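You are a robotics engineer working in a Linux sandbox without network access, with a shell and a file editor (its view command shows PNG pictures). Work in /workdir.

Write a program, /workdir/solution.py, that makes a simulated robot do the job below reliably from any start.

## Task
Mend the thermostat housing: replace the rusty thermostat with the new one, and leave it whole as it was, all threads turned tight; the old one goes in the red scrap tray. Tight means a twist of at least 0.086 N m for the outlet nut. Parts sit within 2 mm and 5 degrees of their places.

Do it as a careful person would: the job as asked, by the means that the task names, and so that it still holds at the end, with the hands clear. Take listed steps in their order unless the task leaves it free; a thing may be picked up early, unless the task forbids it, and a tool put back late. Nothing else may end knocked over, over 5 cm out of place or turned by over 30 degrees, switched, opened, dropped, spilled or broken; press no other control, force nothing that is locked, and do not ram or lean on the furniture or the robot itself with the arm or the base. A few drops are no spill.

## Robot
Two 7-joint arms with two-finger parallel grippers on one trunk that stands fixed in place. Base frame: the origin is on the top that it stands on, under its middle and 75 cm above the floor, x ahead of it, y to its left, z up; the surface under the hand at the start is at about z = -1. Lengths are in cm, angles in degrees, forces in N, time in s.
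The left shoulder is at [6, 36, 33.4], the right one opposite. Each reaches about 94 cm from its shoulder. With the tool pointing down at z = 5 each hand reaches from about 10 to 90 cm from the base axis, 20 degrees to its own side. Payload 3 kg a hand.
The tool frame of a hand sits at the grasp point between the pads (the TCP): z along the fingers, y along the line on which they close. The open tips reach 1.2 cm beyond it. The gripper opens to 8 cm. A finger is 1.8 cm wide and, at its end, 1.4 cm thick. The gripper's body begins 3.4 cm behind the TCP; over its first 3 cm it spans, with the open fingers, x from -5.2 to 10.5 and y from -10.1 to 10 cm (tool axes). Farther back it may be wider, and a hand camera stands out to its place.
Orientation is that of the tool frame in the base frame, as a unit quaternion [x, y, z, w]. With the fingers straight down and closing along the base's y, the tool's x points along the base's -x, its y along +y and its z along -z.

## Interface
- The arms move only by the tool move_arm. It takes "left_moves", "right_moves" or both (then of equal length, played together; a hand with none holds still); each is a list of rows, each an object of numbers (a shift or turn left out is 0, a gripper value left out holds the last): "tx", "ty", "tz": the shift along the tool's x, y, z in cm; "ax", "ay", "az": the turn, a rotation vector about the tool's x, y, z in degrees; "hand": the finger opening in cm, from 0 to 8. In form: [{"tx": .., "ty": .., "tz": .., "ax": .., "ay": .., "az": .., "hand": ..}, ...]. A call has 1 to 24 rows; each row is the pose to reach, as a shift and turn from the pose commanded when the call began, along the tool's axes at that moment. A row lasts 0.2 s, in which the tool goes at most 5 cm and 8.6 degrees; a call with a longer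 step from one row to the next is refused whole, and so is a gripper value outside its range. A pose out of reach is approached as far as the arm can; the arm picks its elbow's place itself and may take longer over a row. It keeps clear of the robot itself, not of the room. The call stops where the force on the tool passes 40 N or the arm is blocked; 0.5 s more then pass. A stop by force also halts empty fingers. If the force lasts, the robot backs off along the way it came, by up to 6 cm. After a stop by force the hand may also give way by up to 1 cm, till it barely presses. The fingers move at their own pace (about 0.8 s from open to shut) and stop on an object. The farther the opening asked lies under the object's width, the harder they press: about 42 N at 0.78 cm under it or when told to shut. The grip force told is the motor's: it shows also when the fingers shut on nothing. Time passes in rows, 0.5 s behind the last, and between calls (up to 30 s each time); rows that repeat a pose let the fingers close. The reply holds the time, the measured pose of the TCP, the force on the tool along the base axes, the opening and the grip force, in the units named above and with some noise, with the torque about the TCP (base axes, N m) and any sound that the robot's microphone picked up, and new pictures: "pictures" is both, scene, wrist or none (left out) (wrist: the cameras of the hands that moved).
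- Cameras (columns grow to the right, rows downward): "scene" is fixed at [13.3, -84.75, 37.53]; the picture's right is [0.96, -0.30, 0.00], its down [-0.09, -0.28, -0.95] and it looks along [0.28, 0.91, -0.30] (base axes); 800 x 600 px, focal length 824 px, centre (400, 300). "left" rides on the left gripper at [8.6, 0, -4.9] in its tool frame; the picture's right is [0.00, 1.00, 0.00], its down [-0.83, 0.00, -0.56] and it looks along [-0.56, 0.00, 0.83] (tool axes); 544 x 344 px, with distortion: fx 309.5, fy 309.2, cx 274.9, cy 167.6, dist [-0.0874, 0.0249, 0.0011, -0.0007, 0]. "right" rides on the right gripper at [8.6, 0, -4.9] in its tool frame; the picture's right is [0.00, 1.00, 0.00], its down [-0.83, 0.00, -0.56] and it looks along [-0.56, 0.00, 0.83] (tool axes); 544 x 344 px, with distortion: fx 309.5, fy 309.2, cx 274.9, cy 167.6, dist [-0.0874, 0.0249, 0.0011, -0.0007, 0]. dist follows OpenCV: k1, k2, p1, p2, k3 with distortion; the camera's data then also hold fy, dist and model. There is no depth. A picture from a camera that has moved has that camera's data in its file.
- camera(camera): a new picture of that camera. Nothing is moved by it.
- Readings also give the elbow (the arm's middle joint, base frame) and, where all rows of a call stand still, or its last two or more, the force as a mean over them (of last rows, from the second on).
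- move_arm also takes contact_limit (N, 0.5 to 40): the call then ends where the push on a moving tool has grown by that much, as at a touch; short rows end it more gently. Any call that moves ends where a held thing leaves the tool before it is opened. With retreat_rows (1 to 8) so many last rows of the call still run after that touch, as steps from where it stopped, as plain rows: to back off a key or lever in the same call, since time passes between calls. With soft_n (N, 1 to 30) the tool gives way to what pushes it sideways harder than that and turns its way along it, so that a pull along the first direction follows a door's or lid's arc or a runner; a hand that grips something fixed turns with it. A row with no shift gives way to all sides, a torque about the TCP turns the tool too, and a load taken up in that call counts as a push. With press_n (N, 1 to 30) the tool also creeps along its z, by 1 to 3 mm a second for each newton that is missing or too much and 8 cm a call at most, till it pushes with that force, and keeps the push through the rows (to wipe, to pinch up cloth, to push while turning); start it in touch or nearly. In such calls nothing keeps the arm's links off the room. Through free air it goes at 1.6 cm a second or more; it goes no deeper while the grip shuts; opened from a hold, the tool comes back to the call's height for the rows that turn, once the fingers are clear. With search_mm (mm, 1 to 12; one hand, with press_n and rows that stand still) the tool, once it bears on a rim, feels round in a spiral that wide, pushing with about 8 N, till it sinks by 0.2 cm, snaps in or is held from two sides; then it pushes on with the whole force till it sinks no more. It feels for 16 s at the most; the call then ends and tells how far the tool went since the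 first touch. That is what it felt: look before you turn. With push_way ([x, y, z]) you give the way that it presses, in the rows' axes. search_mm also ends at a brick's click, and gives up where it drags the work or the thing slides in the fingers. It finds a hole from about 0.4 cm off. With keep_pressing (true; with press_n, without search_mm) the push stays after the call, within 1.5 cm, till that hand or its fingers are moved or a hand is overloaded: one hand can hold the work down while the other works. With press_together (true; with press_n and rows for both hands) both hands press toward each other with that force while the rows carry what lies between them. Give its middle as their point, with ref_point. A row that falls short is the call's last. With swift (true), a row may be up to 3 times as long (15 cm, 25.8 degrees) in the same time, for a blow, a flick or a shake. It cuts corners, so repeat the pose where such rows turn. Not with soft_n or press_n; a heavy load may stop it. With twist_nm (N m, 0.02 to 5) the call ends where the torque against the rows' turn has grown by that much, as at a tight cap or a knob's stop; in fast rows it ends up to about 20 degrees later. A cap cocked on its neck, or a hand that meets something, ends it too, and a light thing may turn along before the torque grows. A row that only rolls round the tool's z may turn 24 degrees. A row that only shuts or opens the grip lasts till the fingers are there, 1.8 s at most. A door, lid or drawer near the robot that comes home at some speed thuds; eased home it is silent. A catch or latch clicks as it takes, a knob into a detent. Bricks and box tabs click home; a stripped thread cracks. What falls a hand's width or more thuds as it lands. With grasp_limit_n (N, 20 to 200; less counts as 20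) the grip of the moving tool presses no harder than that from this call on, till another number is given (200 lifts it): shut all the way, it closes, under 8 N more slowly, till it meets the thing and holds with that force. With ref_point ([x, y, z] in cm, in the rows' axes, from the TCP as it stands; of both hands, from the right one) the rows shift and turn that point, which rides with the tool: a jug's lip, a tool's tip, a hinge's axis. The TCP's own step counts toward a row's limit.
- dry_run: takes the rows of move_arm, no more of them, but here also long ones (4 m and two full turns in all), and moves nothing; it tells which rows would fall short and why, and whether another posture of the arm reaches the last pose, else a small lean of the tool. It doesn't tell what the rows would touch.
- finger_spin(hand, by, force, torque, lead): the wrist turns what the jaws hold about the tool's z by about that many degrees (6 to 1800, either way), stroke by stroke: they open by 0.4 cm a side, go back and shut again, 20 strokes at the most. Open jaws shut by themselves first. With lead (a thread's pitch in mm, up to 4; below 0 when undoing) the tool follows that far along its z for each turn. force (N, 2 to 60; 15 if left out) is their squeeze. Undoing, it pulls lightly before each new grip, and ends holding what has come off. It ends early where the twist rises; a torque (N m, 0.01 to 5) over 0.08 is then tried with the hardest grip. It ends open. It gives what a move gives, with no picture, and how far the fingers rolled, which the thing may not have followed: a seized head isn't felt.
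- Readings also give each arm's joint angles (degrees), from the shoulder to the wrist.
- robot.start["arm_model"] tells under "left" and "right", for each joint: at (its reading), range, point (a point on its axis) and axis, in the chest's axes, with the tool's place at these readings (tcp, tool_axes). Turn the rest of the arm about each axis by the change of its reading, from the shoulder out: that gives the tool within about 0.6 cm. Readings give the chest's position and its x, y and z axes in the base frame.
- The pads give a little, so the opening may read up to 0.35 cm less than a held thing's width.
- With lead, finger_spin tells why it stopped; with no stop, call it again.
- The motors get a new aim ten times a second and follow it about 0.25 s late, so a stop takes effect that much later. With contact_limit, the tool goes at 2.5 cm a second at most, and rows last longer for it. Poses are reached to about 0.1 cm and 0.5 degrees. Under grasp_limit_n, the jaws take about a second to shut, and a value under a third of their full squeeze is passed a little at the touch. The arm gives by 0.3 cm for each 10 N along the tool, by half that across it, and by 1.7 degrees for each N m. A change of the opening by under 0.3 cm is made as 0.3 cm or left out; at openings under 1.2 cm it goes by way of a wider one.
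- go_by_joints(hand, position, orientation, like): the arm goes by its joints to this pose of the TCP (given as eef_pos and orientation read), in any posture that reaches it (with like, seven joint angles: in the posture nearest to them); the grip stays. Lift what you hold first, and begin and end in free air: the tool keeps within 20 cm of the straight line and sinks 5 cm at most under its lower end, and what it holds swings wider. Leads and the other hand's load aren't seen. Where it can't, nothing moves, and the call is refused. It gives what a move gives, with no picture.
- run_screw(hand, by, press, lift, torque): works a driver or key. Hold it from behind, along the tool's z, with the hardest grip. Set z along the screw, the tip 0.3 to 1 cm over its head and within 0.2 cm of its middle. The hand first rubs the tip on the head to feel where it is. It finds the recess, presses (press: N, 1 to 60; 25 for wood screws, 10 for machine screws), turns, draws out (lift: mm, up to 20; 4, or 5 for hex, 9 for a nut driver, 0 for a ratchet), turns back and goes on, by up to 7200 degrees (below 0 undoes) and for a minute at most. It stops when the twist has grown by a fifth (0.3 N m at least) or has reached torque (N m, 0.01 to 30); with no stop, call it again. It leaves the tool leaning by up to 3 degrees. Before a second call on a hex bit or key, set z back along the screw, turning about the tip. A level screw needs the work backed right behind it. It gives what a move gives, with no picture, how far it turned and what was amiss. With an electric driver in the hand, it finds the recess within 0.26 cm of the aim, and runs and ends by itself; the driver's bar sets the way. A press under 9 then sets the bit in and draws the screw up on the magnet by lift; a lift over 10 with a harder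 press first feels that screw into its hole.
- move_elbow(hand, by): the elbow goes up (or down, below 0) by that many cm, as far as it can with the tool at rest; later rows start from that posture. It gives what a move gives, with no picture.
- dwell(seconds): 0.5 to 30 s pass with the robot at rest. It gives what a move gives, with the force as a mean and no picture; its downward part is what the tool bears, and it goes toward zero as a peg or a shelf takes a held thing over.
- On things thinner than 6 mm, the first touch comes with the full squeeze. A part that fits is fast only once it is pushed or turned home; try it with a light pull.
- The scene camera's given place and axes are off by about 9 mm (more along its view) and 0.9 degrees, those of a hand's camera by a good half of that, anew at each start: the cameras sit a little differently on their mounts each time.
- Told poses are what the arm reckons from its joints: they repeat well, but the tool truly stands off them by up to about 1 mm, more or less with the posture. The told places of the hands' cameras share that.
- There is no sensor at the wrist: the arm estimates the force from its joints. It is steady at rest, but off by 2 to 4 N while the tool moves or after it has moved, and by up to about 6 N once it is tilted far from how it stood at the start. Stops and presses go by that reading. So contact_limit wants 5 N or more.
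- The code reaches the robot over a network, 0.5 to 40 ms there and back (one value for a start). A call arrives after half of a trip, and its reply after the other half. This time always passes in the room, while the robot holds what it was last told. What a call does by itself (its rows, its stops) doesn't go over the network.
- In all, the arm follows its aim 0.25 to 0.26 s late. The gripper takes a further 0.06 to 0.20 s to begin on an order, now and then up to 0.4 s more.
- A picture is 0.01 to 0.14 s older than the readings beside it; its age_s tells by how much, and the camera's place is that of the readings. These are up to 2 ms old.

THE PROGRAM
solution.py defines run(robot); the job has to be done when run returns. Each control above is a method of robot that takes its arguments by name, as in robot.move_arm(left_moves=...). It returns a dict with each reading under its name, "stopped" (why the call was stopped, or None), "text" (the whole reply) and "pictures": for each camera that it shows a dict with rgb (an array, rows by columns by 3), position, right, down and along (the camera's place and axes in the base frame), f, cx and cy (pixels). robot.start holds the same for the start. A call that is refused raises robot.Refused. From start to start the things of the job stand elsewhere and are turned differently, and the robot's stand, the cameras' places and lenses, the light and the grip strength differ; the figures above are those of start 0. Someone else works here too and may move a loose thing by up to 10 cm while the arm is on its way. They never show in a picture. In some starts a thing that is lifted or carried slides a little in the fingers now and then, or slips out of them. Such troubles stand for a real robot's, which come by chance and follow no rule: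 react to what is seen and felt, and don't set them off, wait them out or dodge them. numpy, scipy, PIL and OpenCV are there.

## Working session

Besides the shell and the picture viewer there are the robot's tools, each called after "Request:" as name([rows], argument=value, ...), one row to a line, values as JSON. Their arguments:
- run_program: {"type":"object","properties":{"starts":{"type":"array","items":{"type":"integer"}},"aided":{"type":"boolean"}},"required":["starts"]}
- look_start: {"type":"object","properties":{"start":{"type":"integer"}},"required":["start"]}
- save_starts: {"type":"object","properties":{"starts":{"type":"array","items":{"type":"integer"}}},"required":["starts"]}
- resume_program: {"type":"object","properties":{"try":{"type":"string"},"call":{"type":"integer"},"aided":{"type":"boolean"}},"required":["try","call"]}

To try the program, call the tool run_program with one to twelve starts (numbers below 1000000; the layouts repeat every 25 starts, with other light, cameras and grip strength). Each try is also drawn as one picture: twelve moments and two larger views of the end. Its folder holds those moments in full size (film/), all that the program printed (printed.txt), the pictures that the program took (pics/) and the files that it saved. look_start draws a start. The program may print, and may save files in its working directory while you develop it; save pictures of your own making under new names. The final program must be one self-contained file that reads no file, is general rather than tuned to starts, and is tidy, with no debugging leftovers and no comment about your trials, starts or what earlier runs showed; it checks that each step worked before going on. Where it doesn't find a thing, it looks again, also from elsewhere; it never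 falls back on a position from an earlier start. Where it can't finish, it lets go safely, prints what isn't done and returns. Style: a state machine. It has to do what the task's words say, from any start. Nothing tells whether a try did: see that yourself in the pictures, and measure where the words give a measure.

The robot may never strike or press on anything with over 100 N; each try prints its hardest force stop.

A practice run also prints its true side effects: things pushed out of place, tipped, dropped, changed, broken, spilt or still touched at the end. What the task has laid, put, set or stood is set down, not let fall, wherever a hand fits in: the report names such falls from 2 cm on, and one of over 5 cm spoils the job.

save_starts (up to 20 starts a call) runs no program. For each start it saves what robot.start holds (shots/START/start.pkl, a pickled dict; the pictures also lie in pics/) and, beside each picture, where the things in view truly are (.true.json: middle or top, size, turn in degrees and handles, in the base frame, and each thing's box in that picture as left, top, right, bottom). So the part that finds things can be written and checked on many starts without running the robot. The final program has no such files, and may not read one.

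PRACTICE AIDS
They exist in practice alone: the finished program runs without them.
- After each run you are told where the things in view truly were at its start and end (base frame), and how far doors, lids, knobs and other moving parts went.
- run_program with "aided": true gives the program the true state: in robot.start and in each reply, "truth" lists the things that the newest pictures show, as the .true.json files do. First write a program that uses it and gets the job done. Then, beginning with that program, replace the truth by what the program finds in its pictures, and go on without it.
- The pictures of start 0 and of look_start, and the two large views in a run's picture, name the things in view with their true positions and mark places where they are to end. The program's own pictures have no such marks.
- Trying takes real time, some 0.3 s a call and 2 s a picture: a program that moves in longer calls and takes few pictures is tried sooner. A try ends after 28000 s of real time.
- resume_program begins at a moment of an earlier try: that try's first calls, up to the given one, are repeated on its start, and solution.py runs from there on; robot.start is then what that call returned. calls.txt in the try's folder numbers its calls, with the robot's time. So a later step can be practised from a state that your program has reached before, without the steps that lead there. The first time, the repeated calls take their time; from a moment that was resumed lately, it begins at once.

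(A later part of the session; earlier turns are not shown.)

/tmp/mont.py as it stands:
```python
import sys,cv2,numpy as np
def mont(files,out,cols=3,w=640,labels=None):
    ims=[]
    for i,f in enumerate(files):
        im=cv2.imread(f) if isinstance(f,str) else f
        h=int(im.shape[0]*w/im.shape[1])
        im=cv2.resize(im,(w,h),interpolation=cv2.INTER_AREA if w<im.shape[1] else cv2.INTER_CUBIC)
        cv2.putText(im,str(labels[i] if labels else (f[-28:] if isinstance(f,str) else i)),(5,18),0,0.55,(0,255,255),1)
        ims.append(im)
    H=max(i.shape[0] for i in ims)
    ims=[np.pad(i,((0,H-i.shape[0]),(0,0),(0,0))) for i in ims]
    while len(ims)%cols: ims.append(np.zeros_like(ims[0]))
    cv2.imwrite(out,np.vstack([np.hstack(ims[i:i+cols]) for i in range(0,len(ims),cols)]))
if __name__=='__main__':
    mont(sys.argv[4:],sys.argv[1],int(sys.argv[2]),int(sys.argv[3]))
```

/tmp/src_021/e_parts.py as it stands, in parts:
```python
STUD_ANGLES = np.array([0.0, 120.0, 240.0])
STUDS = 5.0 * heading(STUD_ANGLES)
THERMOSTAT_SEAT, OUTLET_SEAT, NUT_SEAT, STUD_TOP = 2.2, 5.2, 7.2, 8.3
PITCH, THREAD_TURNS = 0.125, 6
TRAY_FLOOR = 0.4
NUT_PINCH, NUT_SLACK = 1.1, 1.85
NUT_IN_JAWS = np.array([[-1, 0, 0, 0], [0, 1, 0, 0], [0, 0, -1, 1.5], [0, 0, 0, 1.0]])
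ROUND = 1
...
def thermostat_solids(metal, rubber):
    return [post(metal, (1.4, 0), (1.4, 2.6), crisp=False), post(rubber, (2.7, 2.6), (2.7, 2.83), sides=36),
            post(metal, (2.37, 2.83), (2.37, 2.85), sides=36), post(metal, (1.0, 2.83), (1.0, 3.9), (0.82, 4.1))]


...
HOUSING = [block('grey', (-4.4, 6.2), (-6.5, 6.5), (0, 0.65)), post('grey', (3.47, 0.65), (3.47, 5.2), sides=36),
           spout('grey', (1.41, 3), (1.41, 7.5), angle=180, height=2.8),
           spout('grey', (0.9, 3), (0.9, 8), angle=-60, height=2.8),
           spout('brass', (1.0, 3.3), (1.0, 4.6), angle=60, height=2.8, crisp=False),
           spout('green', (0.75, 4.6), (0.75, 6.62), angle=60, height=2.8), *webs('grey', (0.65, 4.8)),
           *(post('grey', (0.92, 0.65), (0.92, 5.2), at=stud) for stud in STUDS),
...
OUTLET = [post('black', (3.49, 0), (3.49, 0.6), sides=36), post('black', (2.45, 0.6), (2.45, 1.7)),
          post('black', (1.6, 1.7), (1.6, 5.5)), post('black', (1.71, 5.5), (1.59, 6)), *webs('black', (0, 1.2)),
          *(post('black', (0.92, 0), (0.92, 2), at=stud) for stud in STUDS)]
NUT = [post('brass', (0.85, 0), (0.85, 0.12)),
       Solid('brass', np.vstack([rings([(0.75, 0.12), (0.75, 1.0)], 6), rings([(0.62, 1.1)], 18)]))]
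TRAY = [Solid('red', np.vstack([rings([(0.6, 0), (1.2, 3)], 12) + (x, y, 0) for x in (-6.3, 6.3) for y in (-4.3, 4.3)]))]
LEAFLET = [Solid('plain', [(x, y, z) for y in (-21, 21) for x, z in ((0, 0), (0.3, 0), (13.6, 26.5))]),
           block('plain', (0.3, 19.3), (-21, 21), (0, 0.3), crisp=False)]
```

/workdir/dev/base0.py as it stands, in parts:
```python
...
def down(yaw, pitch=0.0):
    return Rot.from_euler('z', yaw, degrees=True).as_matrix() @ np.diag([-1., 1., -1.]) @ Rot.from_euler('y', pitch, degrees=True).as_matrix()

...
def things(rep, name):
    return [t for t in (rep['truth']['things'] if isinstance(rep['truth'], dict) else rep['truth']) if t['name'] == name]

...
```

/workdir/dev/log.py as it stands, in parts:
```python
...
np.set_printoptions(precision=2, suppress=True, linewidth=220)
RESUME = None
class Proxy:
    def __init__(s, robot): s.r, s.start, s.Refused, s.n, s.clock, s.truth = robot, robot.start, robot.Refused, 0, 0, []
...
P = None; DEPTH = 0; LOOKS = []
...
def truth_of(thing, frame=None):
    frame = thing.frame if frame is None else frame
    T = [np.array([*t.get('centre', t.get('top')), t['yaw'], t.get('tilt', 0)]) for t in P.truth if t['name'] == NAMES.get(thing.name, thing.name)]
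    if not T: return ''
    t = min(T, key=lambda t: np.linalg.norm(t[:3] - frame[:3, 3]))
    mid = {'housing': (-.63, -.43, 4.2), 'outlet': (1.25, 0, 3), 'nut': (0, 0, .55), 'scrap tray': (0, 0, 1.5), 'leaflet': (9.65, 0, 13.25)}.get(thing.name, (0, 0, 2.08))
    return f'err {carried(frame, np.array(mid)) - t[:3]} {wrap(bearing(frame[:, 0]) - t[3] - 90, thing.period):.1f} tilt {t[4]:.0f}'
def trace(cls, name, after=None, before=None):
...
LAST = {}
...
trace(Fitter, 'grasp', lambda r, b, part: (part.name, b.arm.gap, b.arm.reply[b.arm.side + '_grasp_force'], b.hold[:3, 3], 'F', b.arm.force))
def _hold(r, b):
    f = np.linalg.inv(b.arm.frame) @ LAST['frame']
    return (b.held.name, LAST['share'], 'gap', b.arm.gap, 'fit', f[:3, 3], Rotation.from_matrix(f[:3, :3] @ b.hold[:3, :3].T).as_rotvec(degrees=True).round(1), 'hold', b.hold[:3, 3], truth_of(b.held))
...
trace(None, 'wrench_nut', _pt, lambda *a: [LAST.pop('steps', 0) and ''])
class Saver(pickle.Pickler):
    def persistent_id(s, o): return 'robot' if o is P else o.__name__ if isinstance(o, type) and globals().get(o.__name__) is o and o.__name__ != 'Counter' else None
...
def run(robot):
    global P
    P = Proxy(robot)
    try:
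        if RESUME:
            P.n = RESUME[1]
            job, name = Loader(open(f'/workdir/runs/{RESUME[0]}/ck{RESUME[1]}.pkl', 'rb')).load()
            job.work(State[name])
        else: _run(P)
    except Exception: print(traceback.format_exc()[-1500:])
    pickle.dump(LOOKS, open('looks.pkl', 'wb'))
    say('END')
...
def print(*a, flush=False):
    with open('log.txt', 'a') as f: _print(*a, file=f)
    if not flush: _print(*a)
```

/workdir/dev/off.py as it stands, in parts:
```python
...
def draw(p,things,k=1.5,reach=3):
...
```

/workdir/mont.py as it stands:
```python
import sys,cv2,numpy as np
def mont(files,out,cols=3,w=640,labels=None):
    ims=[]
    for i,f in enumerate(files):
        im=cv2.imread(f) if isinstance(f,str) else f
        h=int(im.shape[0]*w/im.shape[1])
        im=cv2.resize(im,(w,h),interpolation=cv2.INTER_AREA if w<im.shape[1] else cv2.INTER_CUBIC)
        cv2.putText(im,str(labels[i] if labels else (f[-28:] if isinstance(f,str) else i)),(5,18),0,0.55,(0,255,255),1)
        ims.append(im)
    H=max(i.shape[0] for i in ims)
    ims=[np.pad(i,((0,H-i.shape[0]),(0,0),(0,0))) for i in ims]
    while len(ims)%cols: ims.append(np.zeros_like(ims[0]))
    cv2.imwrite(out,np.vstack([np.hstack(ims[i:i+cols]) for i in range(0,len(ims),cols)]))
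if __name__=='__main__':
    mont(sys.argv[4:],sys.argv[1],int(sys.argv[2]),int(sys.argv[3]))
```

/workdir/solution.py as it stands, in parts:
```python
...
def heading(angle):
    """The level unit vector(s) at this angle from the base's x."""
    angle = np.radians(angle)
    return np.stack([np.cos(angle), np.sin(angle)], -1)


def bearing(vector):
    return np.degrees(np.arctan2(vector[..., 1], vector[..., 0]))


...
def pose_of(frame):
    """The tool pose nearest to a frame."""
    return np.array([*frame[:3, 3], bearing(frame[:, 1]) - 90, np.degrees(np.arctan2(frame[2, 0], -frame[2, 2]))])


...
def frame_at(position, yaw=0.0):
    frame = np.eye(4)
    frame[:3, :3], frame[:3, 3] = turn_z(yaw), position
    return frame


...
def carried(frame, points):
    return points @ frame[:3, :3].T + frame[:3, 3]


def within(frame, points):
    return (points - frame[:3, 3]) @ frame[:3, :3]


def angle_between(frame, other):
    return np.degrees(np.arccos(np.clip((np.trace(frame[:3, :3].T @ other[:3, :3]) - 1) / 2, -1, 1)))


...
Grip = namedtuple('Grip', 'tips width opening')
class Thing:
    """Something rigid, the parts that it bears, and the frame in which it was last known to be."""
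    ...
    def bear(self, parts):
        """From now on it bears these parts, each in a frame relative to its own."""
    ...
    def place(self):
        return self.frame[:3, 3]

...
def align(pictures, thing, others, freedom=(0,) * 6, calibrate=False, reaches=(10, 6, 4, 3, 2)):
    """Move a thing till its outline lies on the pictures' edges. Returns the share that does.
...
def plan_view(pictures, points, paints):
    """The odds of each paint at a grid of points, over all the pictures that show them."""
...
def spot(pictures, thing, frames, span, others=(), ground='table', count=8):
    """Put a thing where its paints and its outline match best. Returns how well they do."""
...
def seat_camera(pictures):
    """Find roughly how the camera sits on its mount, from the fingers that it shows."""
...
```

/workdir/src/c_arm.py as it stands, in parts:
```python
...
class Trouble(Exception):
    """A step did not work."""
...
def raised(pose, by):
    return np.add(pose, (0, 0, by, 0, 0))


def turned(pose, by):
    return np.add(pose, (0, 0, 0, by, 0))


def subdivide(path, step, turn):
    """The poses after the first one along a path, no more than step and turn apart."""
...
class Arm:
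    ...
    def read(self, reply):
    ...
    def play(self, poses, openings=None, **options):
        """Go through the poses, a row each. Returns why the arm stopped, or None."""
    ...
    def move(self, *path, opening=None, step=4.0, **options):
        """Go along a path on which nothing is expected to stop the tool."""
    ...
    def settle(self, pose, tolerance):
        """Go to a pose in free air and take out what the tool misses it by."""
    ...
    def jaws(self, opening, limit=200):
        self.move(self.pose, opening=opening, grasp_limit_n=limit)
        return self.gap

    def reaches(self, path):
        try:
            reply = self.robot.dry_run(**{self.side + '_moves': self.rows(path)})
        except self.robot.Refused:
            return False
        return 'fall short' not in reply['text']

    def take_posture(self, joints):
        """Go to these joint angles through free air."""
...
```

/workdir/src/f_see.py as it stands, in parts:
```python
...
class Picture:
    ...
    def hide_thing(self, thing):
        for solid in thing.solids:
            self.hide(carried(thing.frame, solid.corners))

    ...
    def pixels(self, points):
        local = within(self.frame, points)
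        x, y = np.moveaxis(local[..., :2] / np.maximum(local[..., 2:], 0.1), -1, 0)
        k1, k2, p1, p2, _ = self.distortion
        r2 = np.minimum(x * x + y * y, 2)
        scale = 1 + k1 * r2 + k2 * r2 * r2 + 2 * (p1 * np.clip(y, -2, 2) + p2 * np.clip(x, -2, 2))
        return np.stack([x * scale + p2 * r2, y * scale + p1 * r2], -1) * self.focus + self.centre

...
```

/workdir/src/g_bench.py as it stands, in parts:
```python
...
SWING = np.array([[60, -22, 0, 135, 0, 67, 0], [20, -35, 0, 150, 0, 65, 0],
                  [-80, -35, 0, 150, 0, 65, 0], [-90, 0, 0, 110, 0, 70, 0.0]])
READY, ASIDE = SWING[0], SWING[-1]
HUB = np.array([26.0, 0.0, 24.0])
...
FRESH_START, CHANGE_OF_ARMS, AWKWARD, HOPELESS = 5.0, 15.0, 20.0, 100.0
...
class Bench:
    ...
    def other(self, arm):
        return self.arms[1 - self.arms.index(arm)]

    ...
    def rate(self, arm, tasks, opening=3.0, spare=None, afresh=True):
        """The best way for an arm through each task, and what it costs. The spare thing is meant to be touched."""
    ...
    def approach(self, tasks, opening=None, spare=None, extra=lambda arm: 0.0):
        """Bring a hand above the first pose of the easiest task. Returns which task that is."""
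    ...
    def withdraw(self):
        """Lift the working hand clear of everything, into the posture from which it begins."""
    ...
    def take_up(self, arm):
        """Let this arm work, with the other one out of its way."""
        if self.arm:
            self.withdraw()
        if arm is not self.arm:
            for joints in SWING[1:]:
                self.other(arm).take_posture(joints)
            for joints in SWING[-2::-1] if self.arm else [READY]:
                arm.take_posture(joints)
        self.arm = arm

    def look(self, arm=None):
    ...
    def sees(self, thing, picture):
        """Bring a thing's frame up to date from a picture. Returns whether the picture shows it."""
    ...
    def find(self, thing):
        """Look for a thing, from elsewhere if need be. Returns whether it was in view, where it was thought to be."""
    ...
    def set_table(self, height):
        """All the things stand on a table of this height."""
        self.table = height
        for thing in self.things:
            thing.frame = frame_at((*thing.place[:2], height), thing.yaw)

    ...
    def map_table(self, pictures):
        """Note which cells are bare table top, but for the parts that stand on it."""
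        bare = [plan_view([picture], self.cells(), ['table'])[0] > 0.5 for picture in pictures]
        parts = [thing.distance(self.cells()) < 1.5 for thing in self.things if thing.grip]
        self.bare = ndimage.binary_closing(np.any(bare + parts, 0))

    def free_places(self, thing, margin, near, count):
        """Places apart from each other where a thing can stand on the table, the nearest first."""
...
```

```bash
cd /workdir && cat > src/h_hand.py <<'E'


# ---------------------------------------------------------------- handling things

TIGHT_TWIST = 0.086
# Where a part that does not go in is tried next, in steps of the play of its fit.
PECKS = np.vstack([np.zeros((2, 2)), heading(np.arange(6) * 60), 1.8 * heading(np.arange(10) * 36)])


def swept(pose, sweep):
    """The task of taking a pose and turning by the sweep to both sides."""
    return [pose, turned(pose, -sweep), turned(pose, sweep)] if sweep else [pose]


def grasp_pose(part, frame, yaw, tilt=0.0):
    """The pose that grasps a part which stands in this frame."""
    height = frame[2, 3] + part.grip.tips + abs(heading(tilt)) @ (1.2, 0.9)
    return np.array([*frame[:2, 3], height, bearing(frame[:, 0]) + yaw, tilt])


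def spin_nut(arm, flats, pitch=PITCH):
    """Turn the nut between the open jaws by so many flats (above 0: undo), in strokes of 30 degrees to each side."""
    poses, openings, middle, way = [], [], arm.pose, np.sign(flats)
    for _ in range(abs(flats)):
        poses += [turned(middle, way * angle) for angle in (10, -10, -30)]
        for angle in (-30, -10, 10, 30, 30):
            poses.append(turned(raised(middle, way * pitch * (angle + 30) / 360), way * angle))
        openings += [NUT_SLACK] * 3 + [NUT_PINCH] * 4 + [NUT_SLACK]
        middle = raised(middle, way * pitch / 6)
    stopped = arm.play(poses + [turned(middle, way * 15), middle], openings, grasp_limit_n=200)
    if stopped:
        raise Trouble(f'the nut cannot be turned: {stopped}')


def wrench_nut(arm, first, last, squeeze):
    """One firm stroke between two angles that also holds the housing down. Returns the twist if it ends tight.

    The jaws give way over a tight nut's corners, so the squeeze limits the twist.
    """
    middle, twist = arm.pose, None
    arm.move(turned(middle, first), opening=NUT_SLACK)
    gap = arm.jaws(0, squeeze)
    if gap < NUT_PINCH:
        raise Trouble('there is no nut between the jaws')
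    arm.move(raised(arm.pose, -0.6), step=0.2)
    idle = arm.mean_twist()
    for pose in subdivide([arm.pose, turned(arm.pose, last - first)], 1, 7.5):
        arm.move(pose)
        if last < first and (arm.gap > gap + 0.035 or arm.twist - idle > TIGHT_TWIST):
            felt = arm.mean_twist() - idle
            if felt > 1.6 * TIGHT_TWIST:
                twist = felt
                break
    arm.move(raised(arm.pose, 0.6), opening=NUT_SLACK)
    arm.jaws(NUT_SLACK)
    arm.move(raised(middle, PITCH * (last - first) / 360))
    return twist


class Fitter(Bench):
    """Picks things up and puts them down."""

    def look(self, arm=None):
        picture = super().look(arm)
        if self.held:
            self.check_hold(picture)
        return picture

    def check_hold(self, picture):
        """See that the part is still in the jaws, and whether it has slid there."""
        arm, part = self.arm, self.held
        if arm.gap < part.grip.width - 0.35:
            self.let_go(frame_at((*part.place[:2], self.table)))
            raise Trouble(f'the {part.name} has slipped out of the fingers')
        expected = part.frame
        share = align([picture], part, [], (0.3, 0.1, 0.3, 1, 8, 1), arm.pose[3], reaches=(16, 10, 6, 4, 3, 2))
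        slide = np.linalg.norm(carried(part.frame - expected, part.corners), axis=1).max()
        if share > 0.5 and slide > 0.1 + 0.08 / part.radius:
            self.hold = np.linalg.inv(arm.frame) @ part.frame
        part.frame = arm.frame @ self.hold

    def reach(self, part, grips, sweep=0, extra=lambda arm: 0.0):
        """Put the open jaws round a part, in the easiest of the grips (yaw, tilt). Returns which one that is."""
        host = self.host(part)
        above = part.corners[:, 2].max() - part.grip.tips + 0.5
        for _ in range(5):
            tasks = [swept(grasp_pose(part, self.frame(part), *grip), sweep) for grip in grips]
            index = self.approach(tasks, part.grip.opening, host, extra)
            if not self.arm.calibrated:
                self.calibrate(host)
            elif self.find(host):
                self.arm.move(raised(grasp_pose(part, self.frame(part), *grips[index]), above), step=1.5)
                if self.find(host):
                    pose = grasp_pose(part, self.frame(part), *grips[index])
                    self.arm.settle(raised(pose, above), 0.08)
                    self.arm.move(pose, step=0.4, contact_limit=14)
                    self.arm.settle(pose, 0.06)
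                    return index
        raise Trouble(f'the {part.name} does not stay in one place')

    def grasp(self, part):
        """Shut the jaws on a part; they draw it to their middle."""
        arm, host = self.arm, self.host(part)
        if abs(arm.jaws(0) - part.grip.width) > 0.25:
            raise Trouble(f'the jaws missed the {part.name}')
        self.held, self.hold = part, np.linalg.inv(arm.frame) @ self.frame(part)
        self.hold[1, 3] = 0
        if host is part:
            self.things.remove(part)
        else:
            host.bear({other: frame for other, frame in host.parts.items() if other is not part})

    def let_go(self, frame, host=None):
        """The held part now stands in a frame, by itself or relative to a host."""
        part, self.held = self.held, None
        if host:
            host.bear({**host.parts, part: frame})
        else:
            part.frame = frame
            self.things.append(part)

    def lift(self, height):
        self.arm.move(raised(self.arm.pose, height), step=0.6)
        self.look()

    def carrying_pose(self, frame):
        """The tool pose that brings the held part into a frame."""
        return pose_of(frame @ np.linalg.inv(self.hold))

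    def fetch(self, part, goals=(), host=None, upright=False, clearance=1.0):
        """Pick a part up, if possible in a grip that also gets it to one of the goal frames on a host.

        Returns whether it does. Upright: the tool may not be tilted at the goal.
        """
        yaws, tilts = part.grip.yaws, [0, -15, 15, 30, 42] if self.host(part) is part else [0]
        grips = np.array([(yaw, tilt) for tilt in tilts for yaw in yaws])

        @cache
        def onward(arm):
            costs = np.zeros(len(grips))
            if goals:
                tasks = np.array([[grasp_pose(part, goal, *grip)] for goal in goals for grip in grips])
                costs = self.rate(arm, tasks, spare=host)[0].reshape(len(goals), -1).min(0)
            if part.period == ROUND:
                costs = np.repeat(costs.reshape(len(tilts), -1).min(1), len(yaws))
            return np.minimum(costs + HOPELESS * upright * (grips[:, 1] != 0), 2 * AWKWARD)

        index = self.reach(part, grips, extra=lambda arm: onward(arm) + abs(grips[:, 1]) / 5)
        self.grasp(part)
        self.lift(clearance)
        return onward(self.arm)[index] < 2 * AWKWARD

    def hover(self, host, seats, height, sweep=0.0):
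        """Bring the held part to a height over one of the seats on a host. Returns that seat."""
        for _ in range(4):
            tasks = [swept(self.carrying_pose(host.frame @ seat), sweep) for seat in seats]
            seat = seats[self.approach(tasks, spare=host)]
            if self.find(host):
                self.arm.move(raised(self.carrying_pose(host.frame @ seat), height), step=1.0)
                if self.find(host):
                    return seat
        raise Trouble(f'the {host.name} does not stay in one place')

    def sinks_to(self, pose):
        """Lower the held part a little beyond a pose. Returns whether nothing held it up before that."""
        self.arm.move(raised(pose, -0.12), step=0.15)
        return self.arm.position[2] < pose[2] + 0.18

    def release(self, frame, host=None):
        arm, opening = self.arm, self.held.grip.opening
        self.let_go(frame, host)
        arm.move(raised(arm.pose, 0.1))
        arm.jaws(opening)
        arm.move(raised(arm.pose, 3.5), step=1.0)

    def set_down(self, frames, sweep=0.0):
        """Stand the held part on the table, in the easiest of the frames."""
        part = self.held
        tasks = [swept(self.carrying_pose(frame), sweep) for frame in frames]
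        frame = frames[self.approach(tasks, part.grip.opening)]
        self.check_bare(frame[:3, 3], self.look())
        self.arm.move(raised(self.carrying_pose(frame), 0.6), step=1.0, contact_limit=14)
        self.look()
        self.sinks_to(self.carrying_pose(frame))
        self.release(frame)
        self.find(part)

    def check_bare(self, place, picture):
        """See that nothing unknown stands where the held part is to go."""
        for thing in self.things:
            picture.hide_thing(thing)
        picture.clear = cv2.erode(picture.clear, np.ones((15, 15)))
        cells = self.cells()
        taken = (plan_view([picture], cells, ['table'])[0] < 0.05) & self.bare
        if np.sum(taken & (np.linalg.norm(cells - place, axis=2) < self.held.radius + 2)) > self.held.radius:
            self.bare &= ~taken
            raise Trouble(f'something stands where the {self.held.name} was to go')

    def park(self, sweep=0.0):
        """Stand the held part on a free piece of the table."""
        places = self.free_places(self.held, 3.0 if sweep else 1.5, (self.arm.position + HUB) / 2, 24)
        self.set_down([frame_at(place, self.held.yaw + yaw) for place in places for yaw in range(0, 360, 60)], sweep)

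    def insert(self, host, seats, depth, play, sweep=0.0):
        """Push the held part home into one of the seats on a host. Returns that seat."""
        seat = self.hover(host, seats, depth + 0.4, sweep)
        for peck in PECKS:
            pose = self.carrying_pose(host.frame @ seat) + (*play * peck, 0, 0, 0)
            self.arm.settle(raised(pose, depth + 0.15), play / 3)
            if all(self.sinks_to(raised(pose, height)) for height in (depth - 0.5, 0) if height >= 0):
                self.look()
                return seat
            self.arm.move(raised(pose, depth + 0.4), step=0.4)
            if not self.find(host):
                break
        raise Trouble(f'the {self.held.name} does not go into its place')

    def sits(self, part, picture):
        """Whether a picture shows a part where it belongs on its host."""
        host = self.host(part)
        if not self.sees(host, picture):
            return False
        part.frame = seat = self.frame(part)
        hiding = [Thing(other.name, other.solids, self.frame(other)) for other in host.parts if other is not part]
        share = align([picture], part, hiding, (0.3, 0.3, 0.3, 4, 4, 4))
        off = np.linalg.norm(carried(part.frame - seat, part.corners.mean(0)))
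        return share > 0.4 and off < 0.2 and part.lean < 3.5

    def screw(self, nut, flats):
        """Run the nut between the open jaws up (above 0) or down its stud, and see that its host keeps still."""
        host = self.host(nut)
        for count in np.diff(np.linspace(0, flats, 2 + abs(flats) // 12).round().astype(int)):
            host.bear({**host.parts, nut: host.parts[nut] @ frame_at((0, 0, count * PITCH / 6))})
            before = host.frame
            spin_nut(self.arm, count)
            if not self.sees(host, self.look()) or angle_between(before, host.frame) > 8:
                raise Trouble(f'the {host.name} turns along with a nut')

    def free_hand(self):
        """Put down what the hand holds, or let go of what it touches, and lift it clear."""
        if self.held:
            self.park()
        else:
            self.arm.jaws(min(self.arm.gap + 0.7, 8))
            self.arm.move(raised(self.arm.pose, 4), step=1.0)
E
cat > src/i_job.py <<'E'


# ---------------------------------------------------------------- the job

class State(Enum):
    SURVEY = auto()
    CALIBRATE = auto()
    UNDO_NUT = auto()
    REMOVE_OUTLET = auto()
    SCRAP_OLD = auto()
    FIT_NEW = auto()
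    FIT_OUTLET = auto()
    FIT_NUT = auto()
    TIGHTEN_NUT = auto()
    PUT_BACK = auto()
    INSPECT = auto()
    RECOVER = auto()
    GIVE_UP = auto()
    DONE = auto()


# Rounds of views for the left hand; the right hand takes their mirror images.
SURVEY_VIEWS = [[(36, 30, 42, -60, 0), (36, 30, 42, -120, 0), (36, 30, 42, -180, 0)],
                [(36, 24, 42, -155, -22), (36, 24, 42, -30, -22)],
                [(32, 40, 42, 0, 0), (32, 40, 42, 40, -15)]]
NECK_GRIP, BODY_GRIP = Grip(8.8, 3.26, 5.0), Grip(4.3, 6.92, 8.0, (90, 270))
NUT_SWEEP, THREAD_START = 38, 8
PATIENCE = 6


class Job:
    """The state machine: each state's method does one step, checks it and returns the next state."""

    def __init__(self, robot):
        thermostat_grip = Grip(3.15, 1.97, 3.6)
        self.housing = Thing('housing', HOUSING, grip=NECK_GRIP)
        self.outlet = Thing('outlet', OUTLET, period=120, grip=Grip(3.6, 3.26, 5.0))
        self.nuts = [Thing('nut', NUT, period=60, grip=Grip(0.3, 1.27, 2.2, range(0, 360, 60))) for _ in STUDS]
        self.old = Thing('rusty thermostat', thermostat_solids('brown', 'brown'), period=ROUND, grip=thermostat_grip)
        self.new = Thing('new thermostat', thermostat_solids('grey', 'rubber'), period=ROUND, grip=thermostat_grip)
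        self.tray = Thing('scrap tray', TRAY, period=180)
        self.leaflet = Thing('leaflet', LEAFLET)
        self.seats = {nut: frame_at((*stud, NUT_SEAT), bearing(-stud)) for nut, stud in zip(self.nuts, STUDS)}
        self.seats[self.outlet] = frame_at((0, 0, OUTLET_SEAT))
        self.seats[self.old] = frame_at((0, 0, THERMOSTAT_SEAT))
        self.housing.bear(dict(self.seats))
        self.bench = Fitter(robot, [self.housing, self.tray, self.leaflet, self.new])
        self.home, self.twists = None, {}
        self.interrupted, self.failures = None, Counter()

    def survey(self):
        """Find the housing, the tray, the leaflet and the new thermostat."""
        bench, pictures, missing = self.bench, [], list(self.bench.things)
        for views in SURVEY_VIEWS:
            for arm in bench.arms:
                arm.move([*arm.pose[:2], 42, *arm.pose[3:]], opening=8)
                for view in views:
                    arm.move(np.multiply(view, (1, arm.sign, 1, arm.sign, 1)))
                    pictures.append(bench.look(arm))
                seat_camera([picture for picture in pictures if picture.arm is arm])
            for thing in list(missing):
                frames = [frame_at((18, 0, bench.table), yaw) for yaw in range(0, thing.period, 10)]
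                found = [other for other in bench.things if other not in missing]
                if spot(pictures, thing, frames, (40, 60), found, count=16, rise=0.3) > 0.22:
                    missing.remove(thing)
            if not missing:
                bench.set_table(self.housing.place[2])
                bench.map_table(pictures)
                return State.CALIBRATE
        raise Trouble('not found: ' + ', '.join(thing.name for thing in missing))

    def calibrate(self):
        """Begin with the arm that stands farther from the housing."""
        bench = self.bench
        bench.take_up(max(bench.arms, key=lambda arm: -arm.sign * self.housing.place[1]))
        bench.calibrate(self.housing)
        bench.set_table(self.housing.place[2])
        return State.UNDO_NUT

    def nut_costs(self, frames):
        """What it costs the working arm to turn the hardest nut, with the housing in each of the frames."""
        tasks = [swept(grasp_pose(nut, frame @ self.seats[nut], yaw), NUT_SWEEP)
                 for frame in frames for nut in self.nuts for yaw in (0, 180)]
        return self.bench.rate(self.bench.arm, np.array(tasks), spare=self.housing)[0].reshape(-1, 3, 2).min(2).max(1)

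    def make_room(self, grip):
        """Where the hand has too little room to turn the nuts, stand the housing in the open."""
        bench, housing = self.bench, self.housing
        here = self.nut_costs([housing.frame])[0]
        if here > AWKWARD / 2:
            places = bench.free_places(housing, 0.0, (housing.place + HUB) / 2, 24)
            moves = list(product(places, (0, -25, 25, -50, 50)))
            frames = [frame_at(place, housing.yaw + turn) for place, turn in moves]
            effort = [np.linalg.norm(place - housing.place) / 8 + abs(turn) / 40 for place, turn in moves]
            costs = self.nut_costs(frames) + effort
            if costs.min() < here - 2:
                self.move_housing(grip, frames[costs.argmin()])

    def move_housing(self, grip, goal):
        bench, housing = self.bench, self.housing
        housing.grip = grip
        bench.fetch(housing, [goal], housing)
        if self.home is None:
            self.home = frame_at((*housing.place[:2], bench.table), housing.yaw)
        bench.set_down([goal])

    def flats_up(self, nut):
        """By how many flats a nut on its stud is undone."""
        return round((self.housing.parts[nut][2, 3] - NUT_SEAT) / PITCH * 6)

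    def reach_nut(self, nut):
        self.bench.reach(nut, [(0, 0), (180, 0)], NUT_SWEEP, lambda arm: np.array([0, 4]))

    def undo_nut(self):
        """Take one nut off and stand it on the table."""
        bench, housing = self.bench, self.housing
        nut = next((nut for nut in self.nuts if nut in housing.parts), None)
        if not nut:
            return State.REMOVE_OUTLET
        self.make_room(NECK_GRIP)
        self.reach_nut(nut)
        arm = bench.arm
        if not self.flats_up(nut):
            wrench_nut(arm, 0, 30, squeeze=30)
        bench.screw(nut, THREAD_FLATS + 1 - self.flats_up(nut))
        for _ in range(24):
            middle = arm.pose
            arm.move(turned(middle, -30))
            arm.jaws(0)
            arm.move(turned(middle, THREAD_START))
            if not arm.is_held_back():
                break
            arm.move(turned(middle, 30))
            arm.jaws(NUT_SLACK)
            arm.move(raised(middle, PITCH / 6))
        else:
            raise Trouble('a nut does not come off')
        bench.grasp(nut)
        bench.hold = NUT_IN_JAWS
        stud = within(housing.frame, arm.position) if bench.sees(housing, bench.look()) else self.seats[nut][:, 3]
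        self.seats[nut] = frame_at((*stud[:2], NUT_SEAT), middle[3] - housing.yaw)
        bench.lift(1.0)
        bench.park(NUT_SWEEP)
        return State.UNDO_NUT

    def remove_outlet(self):
        """Draw the outlet off its studs and stand it on the table."""
        if self.outlet in self.housing.parts:
            self.bench.fetch(self.outlet, clearance=4.0)
            self.bench.park()
        return State.SCRAP_OLD

    def bring(self, thermostat, seats, host, clearance):
        """Take a thermostat in a grip that gets it to a seat on a host, by way of the table if need be."""
        for _ in range(3):
            goals = [host.frame @ seat for seat in seats]
            if self.bench.fetch(thermostat, goals, host, host is self.housing, clearance):
                return [seat @ frame_at(0, yaw) for seat in seats for yaw in range(0, 360, 20)]
            self.bench.park()
        raise Trouble(f'no grip gets the {thermostat.name} to the {host.name}')

    def scrap_old(self):
        """Stand the rusty thermostat in the scrap tray."""
        bench, tray = self.bench, self.tray
        seats = self.bring(self.old, [frame_at((x, 0, TRAY_FLOOR)) for x in (0, -2, 2)], tray, 3.5)
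        seat = bench.hover(tray, seats, 0.6)
        bench.sinks_to(bench.carrying_pose(tray.frame @ seat))
        bench.release(seat, tray)
        bench.sits(self.old, bench.look())
        return State.FIT_NEW

    def fit(self, part, seats, depth):
        bench = self.bench
        bench.release(bench.insert(self.housing, seats, depth, 0.14), self.housing)
        if not bench.sits(part, bench.look()):
            raise Trouble(f'the {part.name} does not sit right')

    def fit_new(self):
        """Seat the new thermostat."""
        self.fit(self.new, self.bring(self.new, [self.seats[self.old]], self.housing, 1.0), 0.45)
        return State.FIT_OUTLET

    def fit_outlet(self):
        """Slide the outlet back over the studs."""
        seats = [self.seats[self.outlet] @ frame_at(0, yaw) for yaw in STUD_ANGLES[:1 + 2 * self.failures[State.FIT_OUTLET]]]
        if self.outlet not in self.housing.parts:
            self.make_room(BODY_GRIP)
        self.bench.fetch(self.outlet, [self.housing.frame @ seat for seat in seats], self.housing)
        self.fit(self.outlet, seats, STUD_TOP - OUTLET_SEAT)
        return State.FIT_NUT

    def fit_nut(self):
        """Centre one nut in the jaws and start it on its thread."""
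        bench, housing = self.bench, self.housing
        nut = next((nut for nut in self.nuts if nut not in self.twists), None)
        if not nut or nut in housing.parts:
            return State.TIGHTEN_NUT if nut else State.PUT_BACK
        try:
            bench.reach(nut, [(yaw + 30, 0) for yaw in nut.grip.yaws], 30)
        except OutOfReach:
            bench.fetch(nut)
            bench.park(NUT_SWEEP)
            return State.FIT_NUT
        arm = bench.arm
        spin_nut(arm, -3, pitch=0)
        arm.move(turned(arm.pose, 30))
        bench.grasp(nut)
        bench.hold = NUT_IN_JAWS
        bench.lift(1.0)
        start = self.seats[nut] @ frame_at((0, 0, THREAD_FLATS * PITCH / 6))
        seats = [start @ frame_at(0, THREAD_START + yaw) for yaw in (0, 180)]
        bench.insert(housing, seats, 0.4, 0.09, NUT_SWEEP)
        middle = turned(raised(arm.pose, 0.1), -THREAD_START)
        arm.move(turned(middle, -30))
        if not arm.is_held_back():
            raise Trouble('a nut has not caught its thread')
        bench.let_go(start, housing)
        arm.jaws(NUT_SLACK)
        arm.move(middle)
        return State.TIGHTEN_NUT

    def tighten_nut(self):
        """Run the started nut down and turn it till the twist says that it is tight."""
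        bench = self.bench
        nut = next(nut for nut in self.nuts if nut not in self.twists)
        if np.linalg.norm(bench.arm.position - grasp_pose(nut, bench.frame(nut), 0)[:3]) > 0.5:
            self.reach_nut(nut)
        bench.screw(nut, 3 - self.flats_up(nut))
        for _ in range(18):
            twist = wrench_nut(bench.arm, 30, -30, squeeze=22)
            if twist:
                self.twists[nut] = twist
                self.housing.bear({**self.housing.parts, nut: self.seats[nut]})
                bench.arm.move(raised(bench.arm.pose, 3.5), step=1.0)
                bench.sits(nut, bench.look())
                return State.FIT_NUT
        raise Trouble('a nut does not get tight')

    def put_back(self):
        """Return the housing to where it was taken from."""
        if self.home is not None:
            self.move_housing(NECK_GRIP, self.home)
        return State.INSPECT

    def inspect(self):
        self.bench.withdraw()
        print('Done. Twists of the nuts:', ', '.join(f'{twist:.2f} N m' for twist in self.twists.values()))
        return State.DONE

    def recover(self):
        """Empty the hand, then take the interrupted step up again."""
        if not self.bench.arm or self.failures[self.interrupted] > PATIENCE:
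            return State.GIVE_UP
        self.bench.free_hand()
        return self.interrupted

    def give_up(self):
        """Let go safely and tell what is left."""
        if self.bench.arm:
            with suppress(Trouble, self.bench.robot.Refused):
                self.bench.free_hand()
                self.bench.withdraw()
        left = [state.name.lower() for state in State if self.interrupted.value <= state.value <= State.INSPECT.value]
        print('Not done:', ', '.join(left).replace('_', ' '))
        return State.DONE

    def work(self, state):
        while state is not State.DONE:
            try:
                state = getattr(self, state.name.lower())()
            except (Trouble, self.bench.robot.Refused) as trouble:
                print(f'{state.name}: {trouble}')
                if state is not State.RECOVER:
                    self.interrupted = state
                self.failures[self.interrupted] += 1
                state = State.RECOVER


def run(robot):
    Job(robot).work(State.SURVEY)
E
python - <<'E'
def sub(f,a,b,n=1):
    s=open(f).read(); assert s.count(a)>=1,(f,a); open(f,'w').write(s.replace(a,b) if n==0 else s.replace(a,b,n))
sub('src/e_parts.py','PITCH, THREAD_TURNS = 0.125, 6','PITCH, THREAD_FLATS = 0.125, 36')
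sub('src/c_arm.py','''    def reaches(''','''    def mean_twist(self):
        twists = []
        for _ in range(6):
            self.read(self.robot.dwell(seconds=0.5))
            twists.append(self.twist)
        return np.mean(twists)

    def is_held_back(self):
        """Whether what the jaws grip resists a light pull upward."""
        pose, bearing_down = self.pose, self.force[2]
        self.move(raised(pose, 0.35), step=0.12)
        pull = bearing_down - self.force[2]
        self.move(pose, step=0.12)
        return pull > 3.5

    def reaches(''')
sub('src/g_bench.py','''        if self.arm:
            self.withdraw()
        if arm is not self.arm:
            for joints in SWING[1:]:
                self.other(arm).take_posture(joints)
            for joints in SWING[-2::-1] if self.arm else [READY]:
                arm.take_posture(joints)
        self.arm = arm
''','''        way_in = SWING[-2::-1] if self.arm else [READY]
        if self.arm:
            self.withdraw()
        if arm is not self.arm:
            self.arm = None
            for joints in SWING[1:]:
                self.other(arm).take_posture(joints)
            for joints in way_in:
                arm.take_posture(joints)
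            self.arm = arm
''')
sub('src/h_hand.py',"seat = seats[self.approach(tasks, spare=host)]","seat = seats[self.approach(tasks, None, host, lambda arm: 4.0 * (np.arange(len(seats)) > 0))]")
sub('src/h_hand.py','''over one of the seats on a host. Returns that seat."""
        for _ in range(4)''','''over one of the seats on a host, best the first. Returns that seat."""
        for _ in range(4)''')
# dev layer
s=open('dev/log.py').read()
a=s.index('def _hold('); b=s.index("class Saver")
s=s[:a]+'''def _hold(r, b, pic):
    f = np.linalg.inv(b.arm.frame) @ LAST['frame']
    return (b.held.name, LAST['share'], 'gap', b.arm.gap, 'fit', f[:3, 3], Rotation.from_matrix(f[:3, :3] @ LAST['hold'][:3, :3].T).as_rotvec(degrees=True).round(1), 'hold', LAST['hold'][:3, 3], 'SLID' if b.hold is not LAST['hold'] else '', truth_of(b.held))
_ch = Fitter.check_hold
def _ch2(b, pic):
    LAST['hold'] = b.hold
    return _ch(b, pic)
Fitter.check_hold = _ch2
trace(Fitter, 'check_hold', _hold)
def _move(r, a, *path, **k):
    if k.get('step', 9) <= 0.2: return (a.position - a.pose[:3], 'F', a.force, a.gap)
trace(Arm, 'move', _move)
def _play(r, a, poses, openings=None, **k):
    if len(poses) == 1 and openings is None: LAST.setdefault('steps', []).append(f'{a.gap:.2f}/{a.twist:.2f}')
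trace(Arm, 'play', _play)
trace(Arm, 'mean_twist', lambda r, a: LAST.setdefault('steps', []).append(f'[{r:.2f}]'))
trace(Fitter, 'sits', lambda r, b, part, pic: (part.name, r, LAST['share'], carried(part.frame - b.frame(part), part.corners.mean(0)), part.lean, truth_of(part, b.frame(part))))
def _pt(r, arm, a, b, squeeze):
    n = Thing('nut', NUT, arm.frame @ NUT_IN_JAWS, 60)
    return (b - a, r, *LAST.pop('steps', [])[-16:], truth_of(n), 'hyaw', [t['yaw'] for t in P.truth if 'housing' in t['name']])
_wr = wrench_nut
def wrench_nut(*a, **k):
    LAST.pop('steps', 0)
    return _wr(*a, **k)
trace(None, 'wrench_nut', _pt)
'''+s[b:]
s=s.replace("            job.work(State[name])","""            PATCH(job)
            job.work(State[name])""").replace("RESUME = None","RESUME = None\ndef PATCH(job): pass")
open('dev/log.py','w').write(s)
E
cat > build.sh <<'E'
#!/bin/bash
# build.sh [final | RUN CALL [patch.py]]
cd /workdir
if [ "$1" = final ]; then cat src/*.py > solution.py
else cat src/*.py dev/log.py $3 > solution.py
  [ -n "$2" ] && sed -i "s/^RESUME = None/RESUME = ('$1', $2)/" solution.py
fi
python -c "exec(open('solution.py').read())" && wc -l solution.py
E
cat > dev/p1.py <<'E'
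def PATCH(job):
    new = Job(P)
    for a, b in zip([job.housing, job.outlet, job.old, job.new, *job.nuts], [new.housing, new.outlet, new.old, new.new, *new.nuts]):
        a.grip, a.own_solids = b.grip, b.own_solids; a.bear(a.parts)
    job.twists, job.interrupted, job.failures = {}, None, Counter()
    for a in job.bench.arms: a.calibrated = a is job.bench.arm
    job.bench.bare = job.bench.bare > 0
PATIENCE = 1
E
./build.sh 021_start3 353 dev/p1.py; sed -n 350,356p runs/021_start3/calls.txt
```

```text
1623 solution.py
350 640.6 s move_arm
351 641.3 s move_arm
352 642.2 s move_arm
353 643.5 s move_arm
354 643.7 s dry_run
355 644.4 s move_arm
356 646.5 s move_arm
```

Request:
resume_program(try="021_start3", call=353, aided=true)

```text
start 3: the program ran to its end; ended at 743 s after 86 calls; force stops 2, the hardest at 40 N; side effects: none; picture: runs/022_start3/film.png
truly, at the start (base frame, cm): thermostat housing middle [11.6, 15.7, 3.5], turned -48.0 degrees; new thermostat middle [16.4, -3.9, 1.4], turned -3.0 degrees; water outlet middle [12.7, 17.3, 7.5], turned -48.0 degrees; outlet nut middle [15.5, 19.8, 7.0], turned -48.0 degrees; outlet nut middle [12.8, 11.6, 7.0], turned -48.0 degrees; scrap top [25.7, 36.3, -0.3], turned -96.0 degrees; leaflet middle [51.0, 16.9, 12.6], turned -84.0 degrees; red scrap tray middle [25.7, 36.3, 0.8], turned -96.0 degrees
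truly, at the end (base frame, cm): thermostat housing middle [23.1, 10.3, 3.5], turned -43.0 degrees; new thermostat middle [23.2, 11.1, 3.6], turned -146.0 degrees; water outlet middle [24.0, 12.0, 7.5], turned -43.0 degrees; outlet nut middle [32.1, -4.1, -0.1], turned 142.0 degrees; outlet nut middle [24.8, -9.0, -0.1], turned 81.0 degrees; outlet nut middle [34.2, -10.0, -0.1], turned 83.0 degrees; rusty thermostat middle [25.5, 33.6, 1.8], turned -27.0 degrees; scrap top [25.7, 36.3, -0.3], turned -96.0 degrees; leaflet middle [51.0, 16.9, 12.6], turned -84.0 degrees
FIT_NUT: the right arm stopped: stopped in row 5 (right hand): the force on the tool passed its limit at 40 N (the readings are from after the stop); the commanded pose is now the measured one
FIT_NUT: the right arm stopped: stopped in row 5 (right hand): the force on the tool passed its limit at 40 N (the readings are from after the stop); the commanded pose is now the measured one
Not done: fit nut, tighten nut, put back, inspect
```

```bash
cd /workdir && cut -c1-200 runs/022_start3/log.txt | head -48
```

```text
 353      0  fit_nut ========= cpu 1
 356    646   approach right [32.73 -5.02 13.03 79.53  0.  ] cost r7 r7 l7 q [ 53.   0.  -4. 155.   1.  25. -31.]
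 357    646   sees nut True 0.94 [32.79 -4.98 -0.67] 169.57 err [-0.01  0.02 -0.02] 0.6 tilt 0
 359    649    spot nut 0.72 [27.29 -1.93 -0.67] -168.83 0.0 err [-0.11  0.17 -0.02] 25.2 tilt 0
 359    649   sees nut True 1.0 [27.3  -1.93 -0.67] -167.79 err [-0.1   0.17 -0.02] 26.2 tilt 0
 362    652   approach right [ 27.3   -1.93  13.03 102.21   0.  ] cost r6 r6 l178 q [ 58.  -1.  -0. 156.  -0.  25. -44.]
 363    652   sees nut True 1.0 [27.3  -2.13 -0.67] -167.14 err [-0.1  -0.03 -0.02] 26.9 tilt 0
 365    654   sees nut True 1.0 [27.32 -2.13 -0.67] -167.17 err [-0.08 -0.03 -0.02] 26.8 tilt 0
 366    655   settle [-0.03 -0.03  0.04] [-0.33  0.14] F [-0.2  0.   1.3]
 368    657   settle [0.02 0.01 0.05] [-0.33  0.14] F [1.3 0.4 2. ]
 372    668   grasp nut 1.38 29.6 [0.02 0.   1.48] F [0.7 0.8 0. ]
 374    669   check_hold nut 0.95 gap 1.38 fit [-0.12 -0.02  1.55] [-0.   5.1 -0. ] hold [0.  0.  1.5] SLID err [-0.1   0.1  -0.08] 17.9 tilt 0
 377    675   approach right [ 26.68  14.74  13.16 231.56  -5.08] cost r5 r17 q [  47.   21.   20.  124.   -8.   42. -158.]
 378    675   check_hold nut 0.97 gap 1.38 fit [-0.02 -0.03  1.54] [-0.  -4.6 -0. ] hold [-0.12 -0.02  1.55] SLID err [ 0.01 -0.07 -0.02] 18.3 tilt 5
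 378    675   sees housing True 0.66 [22.97 10.93 -0.67] 45.45 err [0.03 0.08 0.03] -0.5 tilt 0
 380    676   check_hold nut 0.96 gap 1.38 fit [0.06 0.02 1.49] [0.  0.1 0. ] hold [-0.02 -0.03  1.54]  err [-0.05 -0.02  0.05] 18.2 tilt 1
 380    676   sees housing True 0.61 [22.98 10.92 -0.67] 45.5 err [0.04 0.06 0.03] -0.5 tilt 0
 389    683   settle [ 0.01 -0.05 -0.01] [-0.15 -0.29] F [0.1 1.  0.5]
 390    684   move [-0.02  0.12  0.32] F [-1.1  0.9  7.8] 1.25
 392    685   check_hold nut 1.0 gap 1.25 fit [-0.01  0.04  1.51] [ 0.1  0.2 -0. ] hold [-0.02 -0.03  1.54]  err [-0.07 -0.05 -0.06] 1.2 tilt 11
 392    685   sees housing True 0.64 [22.98 10.92 -0.67] 45.54 err [0.05 0.07 0.03] -0.5 tilt 0
 394    687   settle [-0.03 -0.   -0.01] [-0.19 -0.29] F [ 1.9 -0.9  0. ]
 395    688     !! move_arm stops so far: 1, the hardest at 40 N | stopped in row 5 (right hand): the force on the tool passed its limit at 40 N (the readings are from after the stop); the commanded p
 395    688    TROUBLE in move the right arm stopped: stopped in row 5 (right hand): the force on the tool passed its limit at 40 N (the readings are from after the stop); the commanded pose is now th
FIT_NUT: the right arm stopped: stopped in row 5 (right hand): the force on the tool passed its limit at 40 N (the readings are from after the stop); the commanded pose is now the measured one
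 395    688  recover ========= cpu 2
 398    692   approach right [  32.04   18.     13.08 -128.82   -0.43] cost r8 r20 q [  46.   26.   19.  116.  -13.   40. -158.]
 399    692   check_hold nut 1.0 gap 1.25 fit [ 0.11 -0.01  1.59] [ 0.  -1.3  0. ] hold [-0.02 -0.03  1.54]  err [-0.2  -0.14 -0.03] 1.4 tilt 0
 401    697   check_hold nut 1.0 gap 1.25 fit [ 0.02 -0.01  1.6 ] [0.  3.3 0. ] hold [-0.02 -0.03  1.54]  err [-0.13 -0.22 -0.02] 1.4 tilt 0
 402    699   move [-0.01 -0.04  0.09] F [1.  0.8 3.3] 1.25
 406    702   sees nut True 0.94 [32.12 18.09 -0.67] -128.87 err [ 0.02 -0.01 -0.02] 0.1 tilt 0
 406    702  fit_nut ========= cpu 4
 406    702    TROUBLE in approach no hand gets there
 409    704   approach right [  32.12   18.09   13.03 -128.87    0.  ] cost r138 r140 l153 r1 q [  46.   26.   19.  116.  -13.   40. -158.]
 410    704   sees nut True 0.97 [32.16 18.1  -0.67] -128.85 err [ 0.06  0.   -0.02] 0.1 tilt 0
 412    707   sees nut True 0.9 [32.09 18.09 -0.67] -128.38 err [-0.01 -0.01 -0.02] 0.6 tilt 0
 413    707   settle [-0.04  0.04  0.03] [ 0.23 -0.05] F [-0.1  0.2  0.9]
 415    709   settle [-0.02 -0.02  0.06] [ 0.23 -0.05] F [1.3 0.2 2.2]
 416    710   grasp nut 1.25 30.0 [0.03 0.   1.56] F [1.3 0.2 2.3]
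 418    711   check_hold nut 0.98 gap 1.25 fit [-0.01 -0.02  1.6 ] [-0.1  4.7 -0. ] hold [0.03 0.   1.56]  err [-0.04 -0.08 -0.01] 0.6 tilt 0
 421    718   approach right [  29.99   -3.98   13.09 -248.15   -0.05] cost r9 r21 q [ 46.  -1.   7. 156.   0.  26. -59.]
 422    718   check_hold nut 1.0 gap 1.22 fit [0.06 0.01 1.65] [0.  0.4 0. ] hold [0.03 0.   1.56]  err [-0.01  0.05  0.14] -0.1 tilt 0
 424    724   check_hold nut 0.98 gap 1.22 fit [ 0.04 -0.03  1.65] [-0.1  4.   0. ] hold [0.03 0.   1.56]  err [0.01 0.03 0.17] 0.1 tilt 0
 425    725     !! move_arm stops so far: 2, the hardest at 40 N | stopped in row 5 (right hand): the force on the tool passed its limit at 40 N (the readings are from after the stop); the commanded p
 425    725    TROUBLE in move the right arm stopped: stopped in row 5 (right hand): the force on the tool passed its limit at 40 N (the readings are from after the stop); the commanded pose is now th
FIT_NUT: the right arm stopped: stopped in row 5 (right hand): the force on the tool passed its limit at 40 N (the readings are from after the stop); the commanded pose is now the measured one
 425    725  recover ========= cpu 6
 425    725  give_up ========= cpu 6
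```

```bash
cd /workdir && export OMP_NUM_THREADS=1 OPENBLAS_NUM_THREADS=1; cat > dev/z.py <<'E'
# z.py cols run:n ...   zoom on the fingertips
exec(open('/workdir/dev/off.py').read())
ims=[];lab=[]
for a in sys.argv[2:]:
    if ':' in a: run,a=a.split(':')
    p,T,l=look(run,int(a.rstrip('cr'))); lab.append(f"{run[4:]} {l['n']}")
    k=4; im=draw(p,T,k) if a[-1]!='r' else cv2.resize(np.uint8(np.clip((p.rgb[...,::-1]/255)**0.7*255,0,255)),None,fx=k,fy=k,interpolation=cv2.INTER_CUBIC)
    u,v=np.int32(p.pixels(carried(p.arm.frame,np.array([0,0,1.1])))*k)
    ims.append(im[max(v-160,0):v+160,u-200:u+200].copy())
mont(ims,'/workdir/view/m.png',int(sys.argv[1]),400,lab)
E
python dev/z.py 4 022_start3:365 365r 374 374r 392r 418r 422r 424r 401 401r 021_start3:101r 152r
```

```text
(no output)
```

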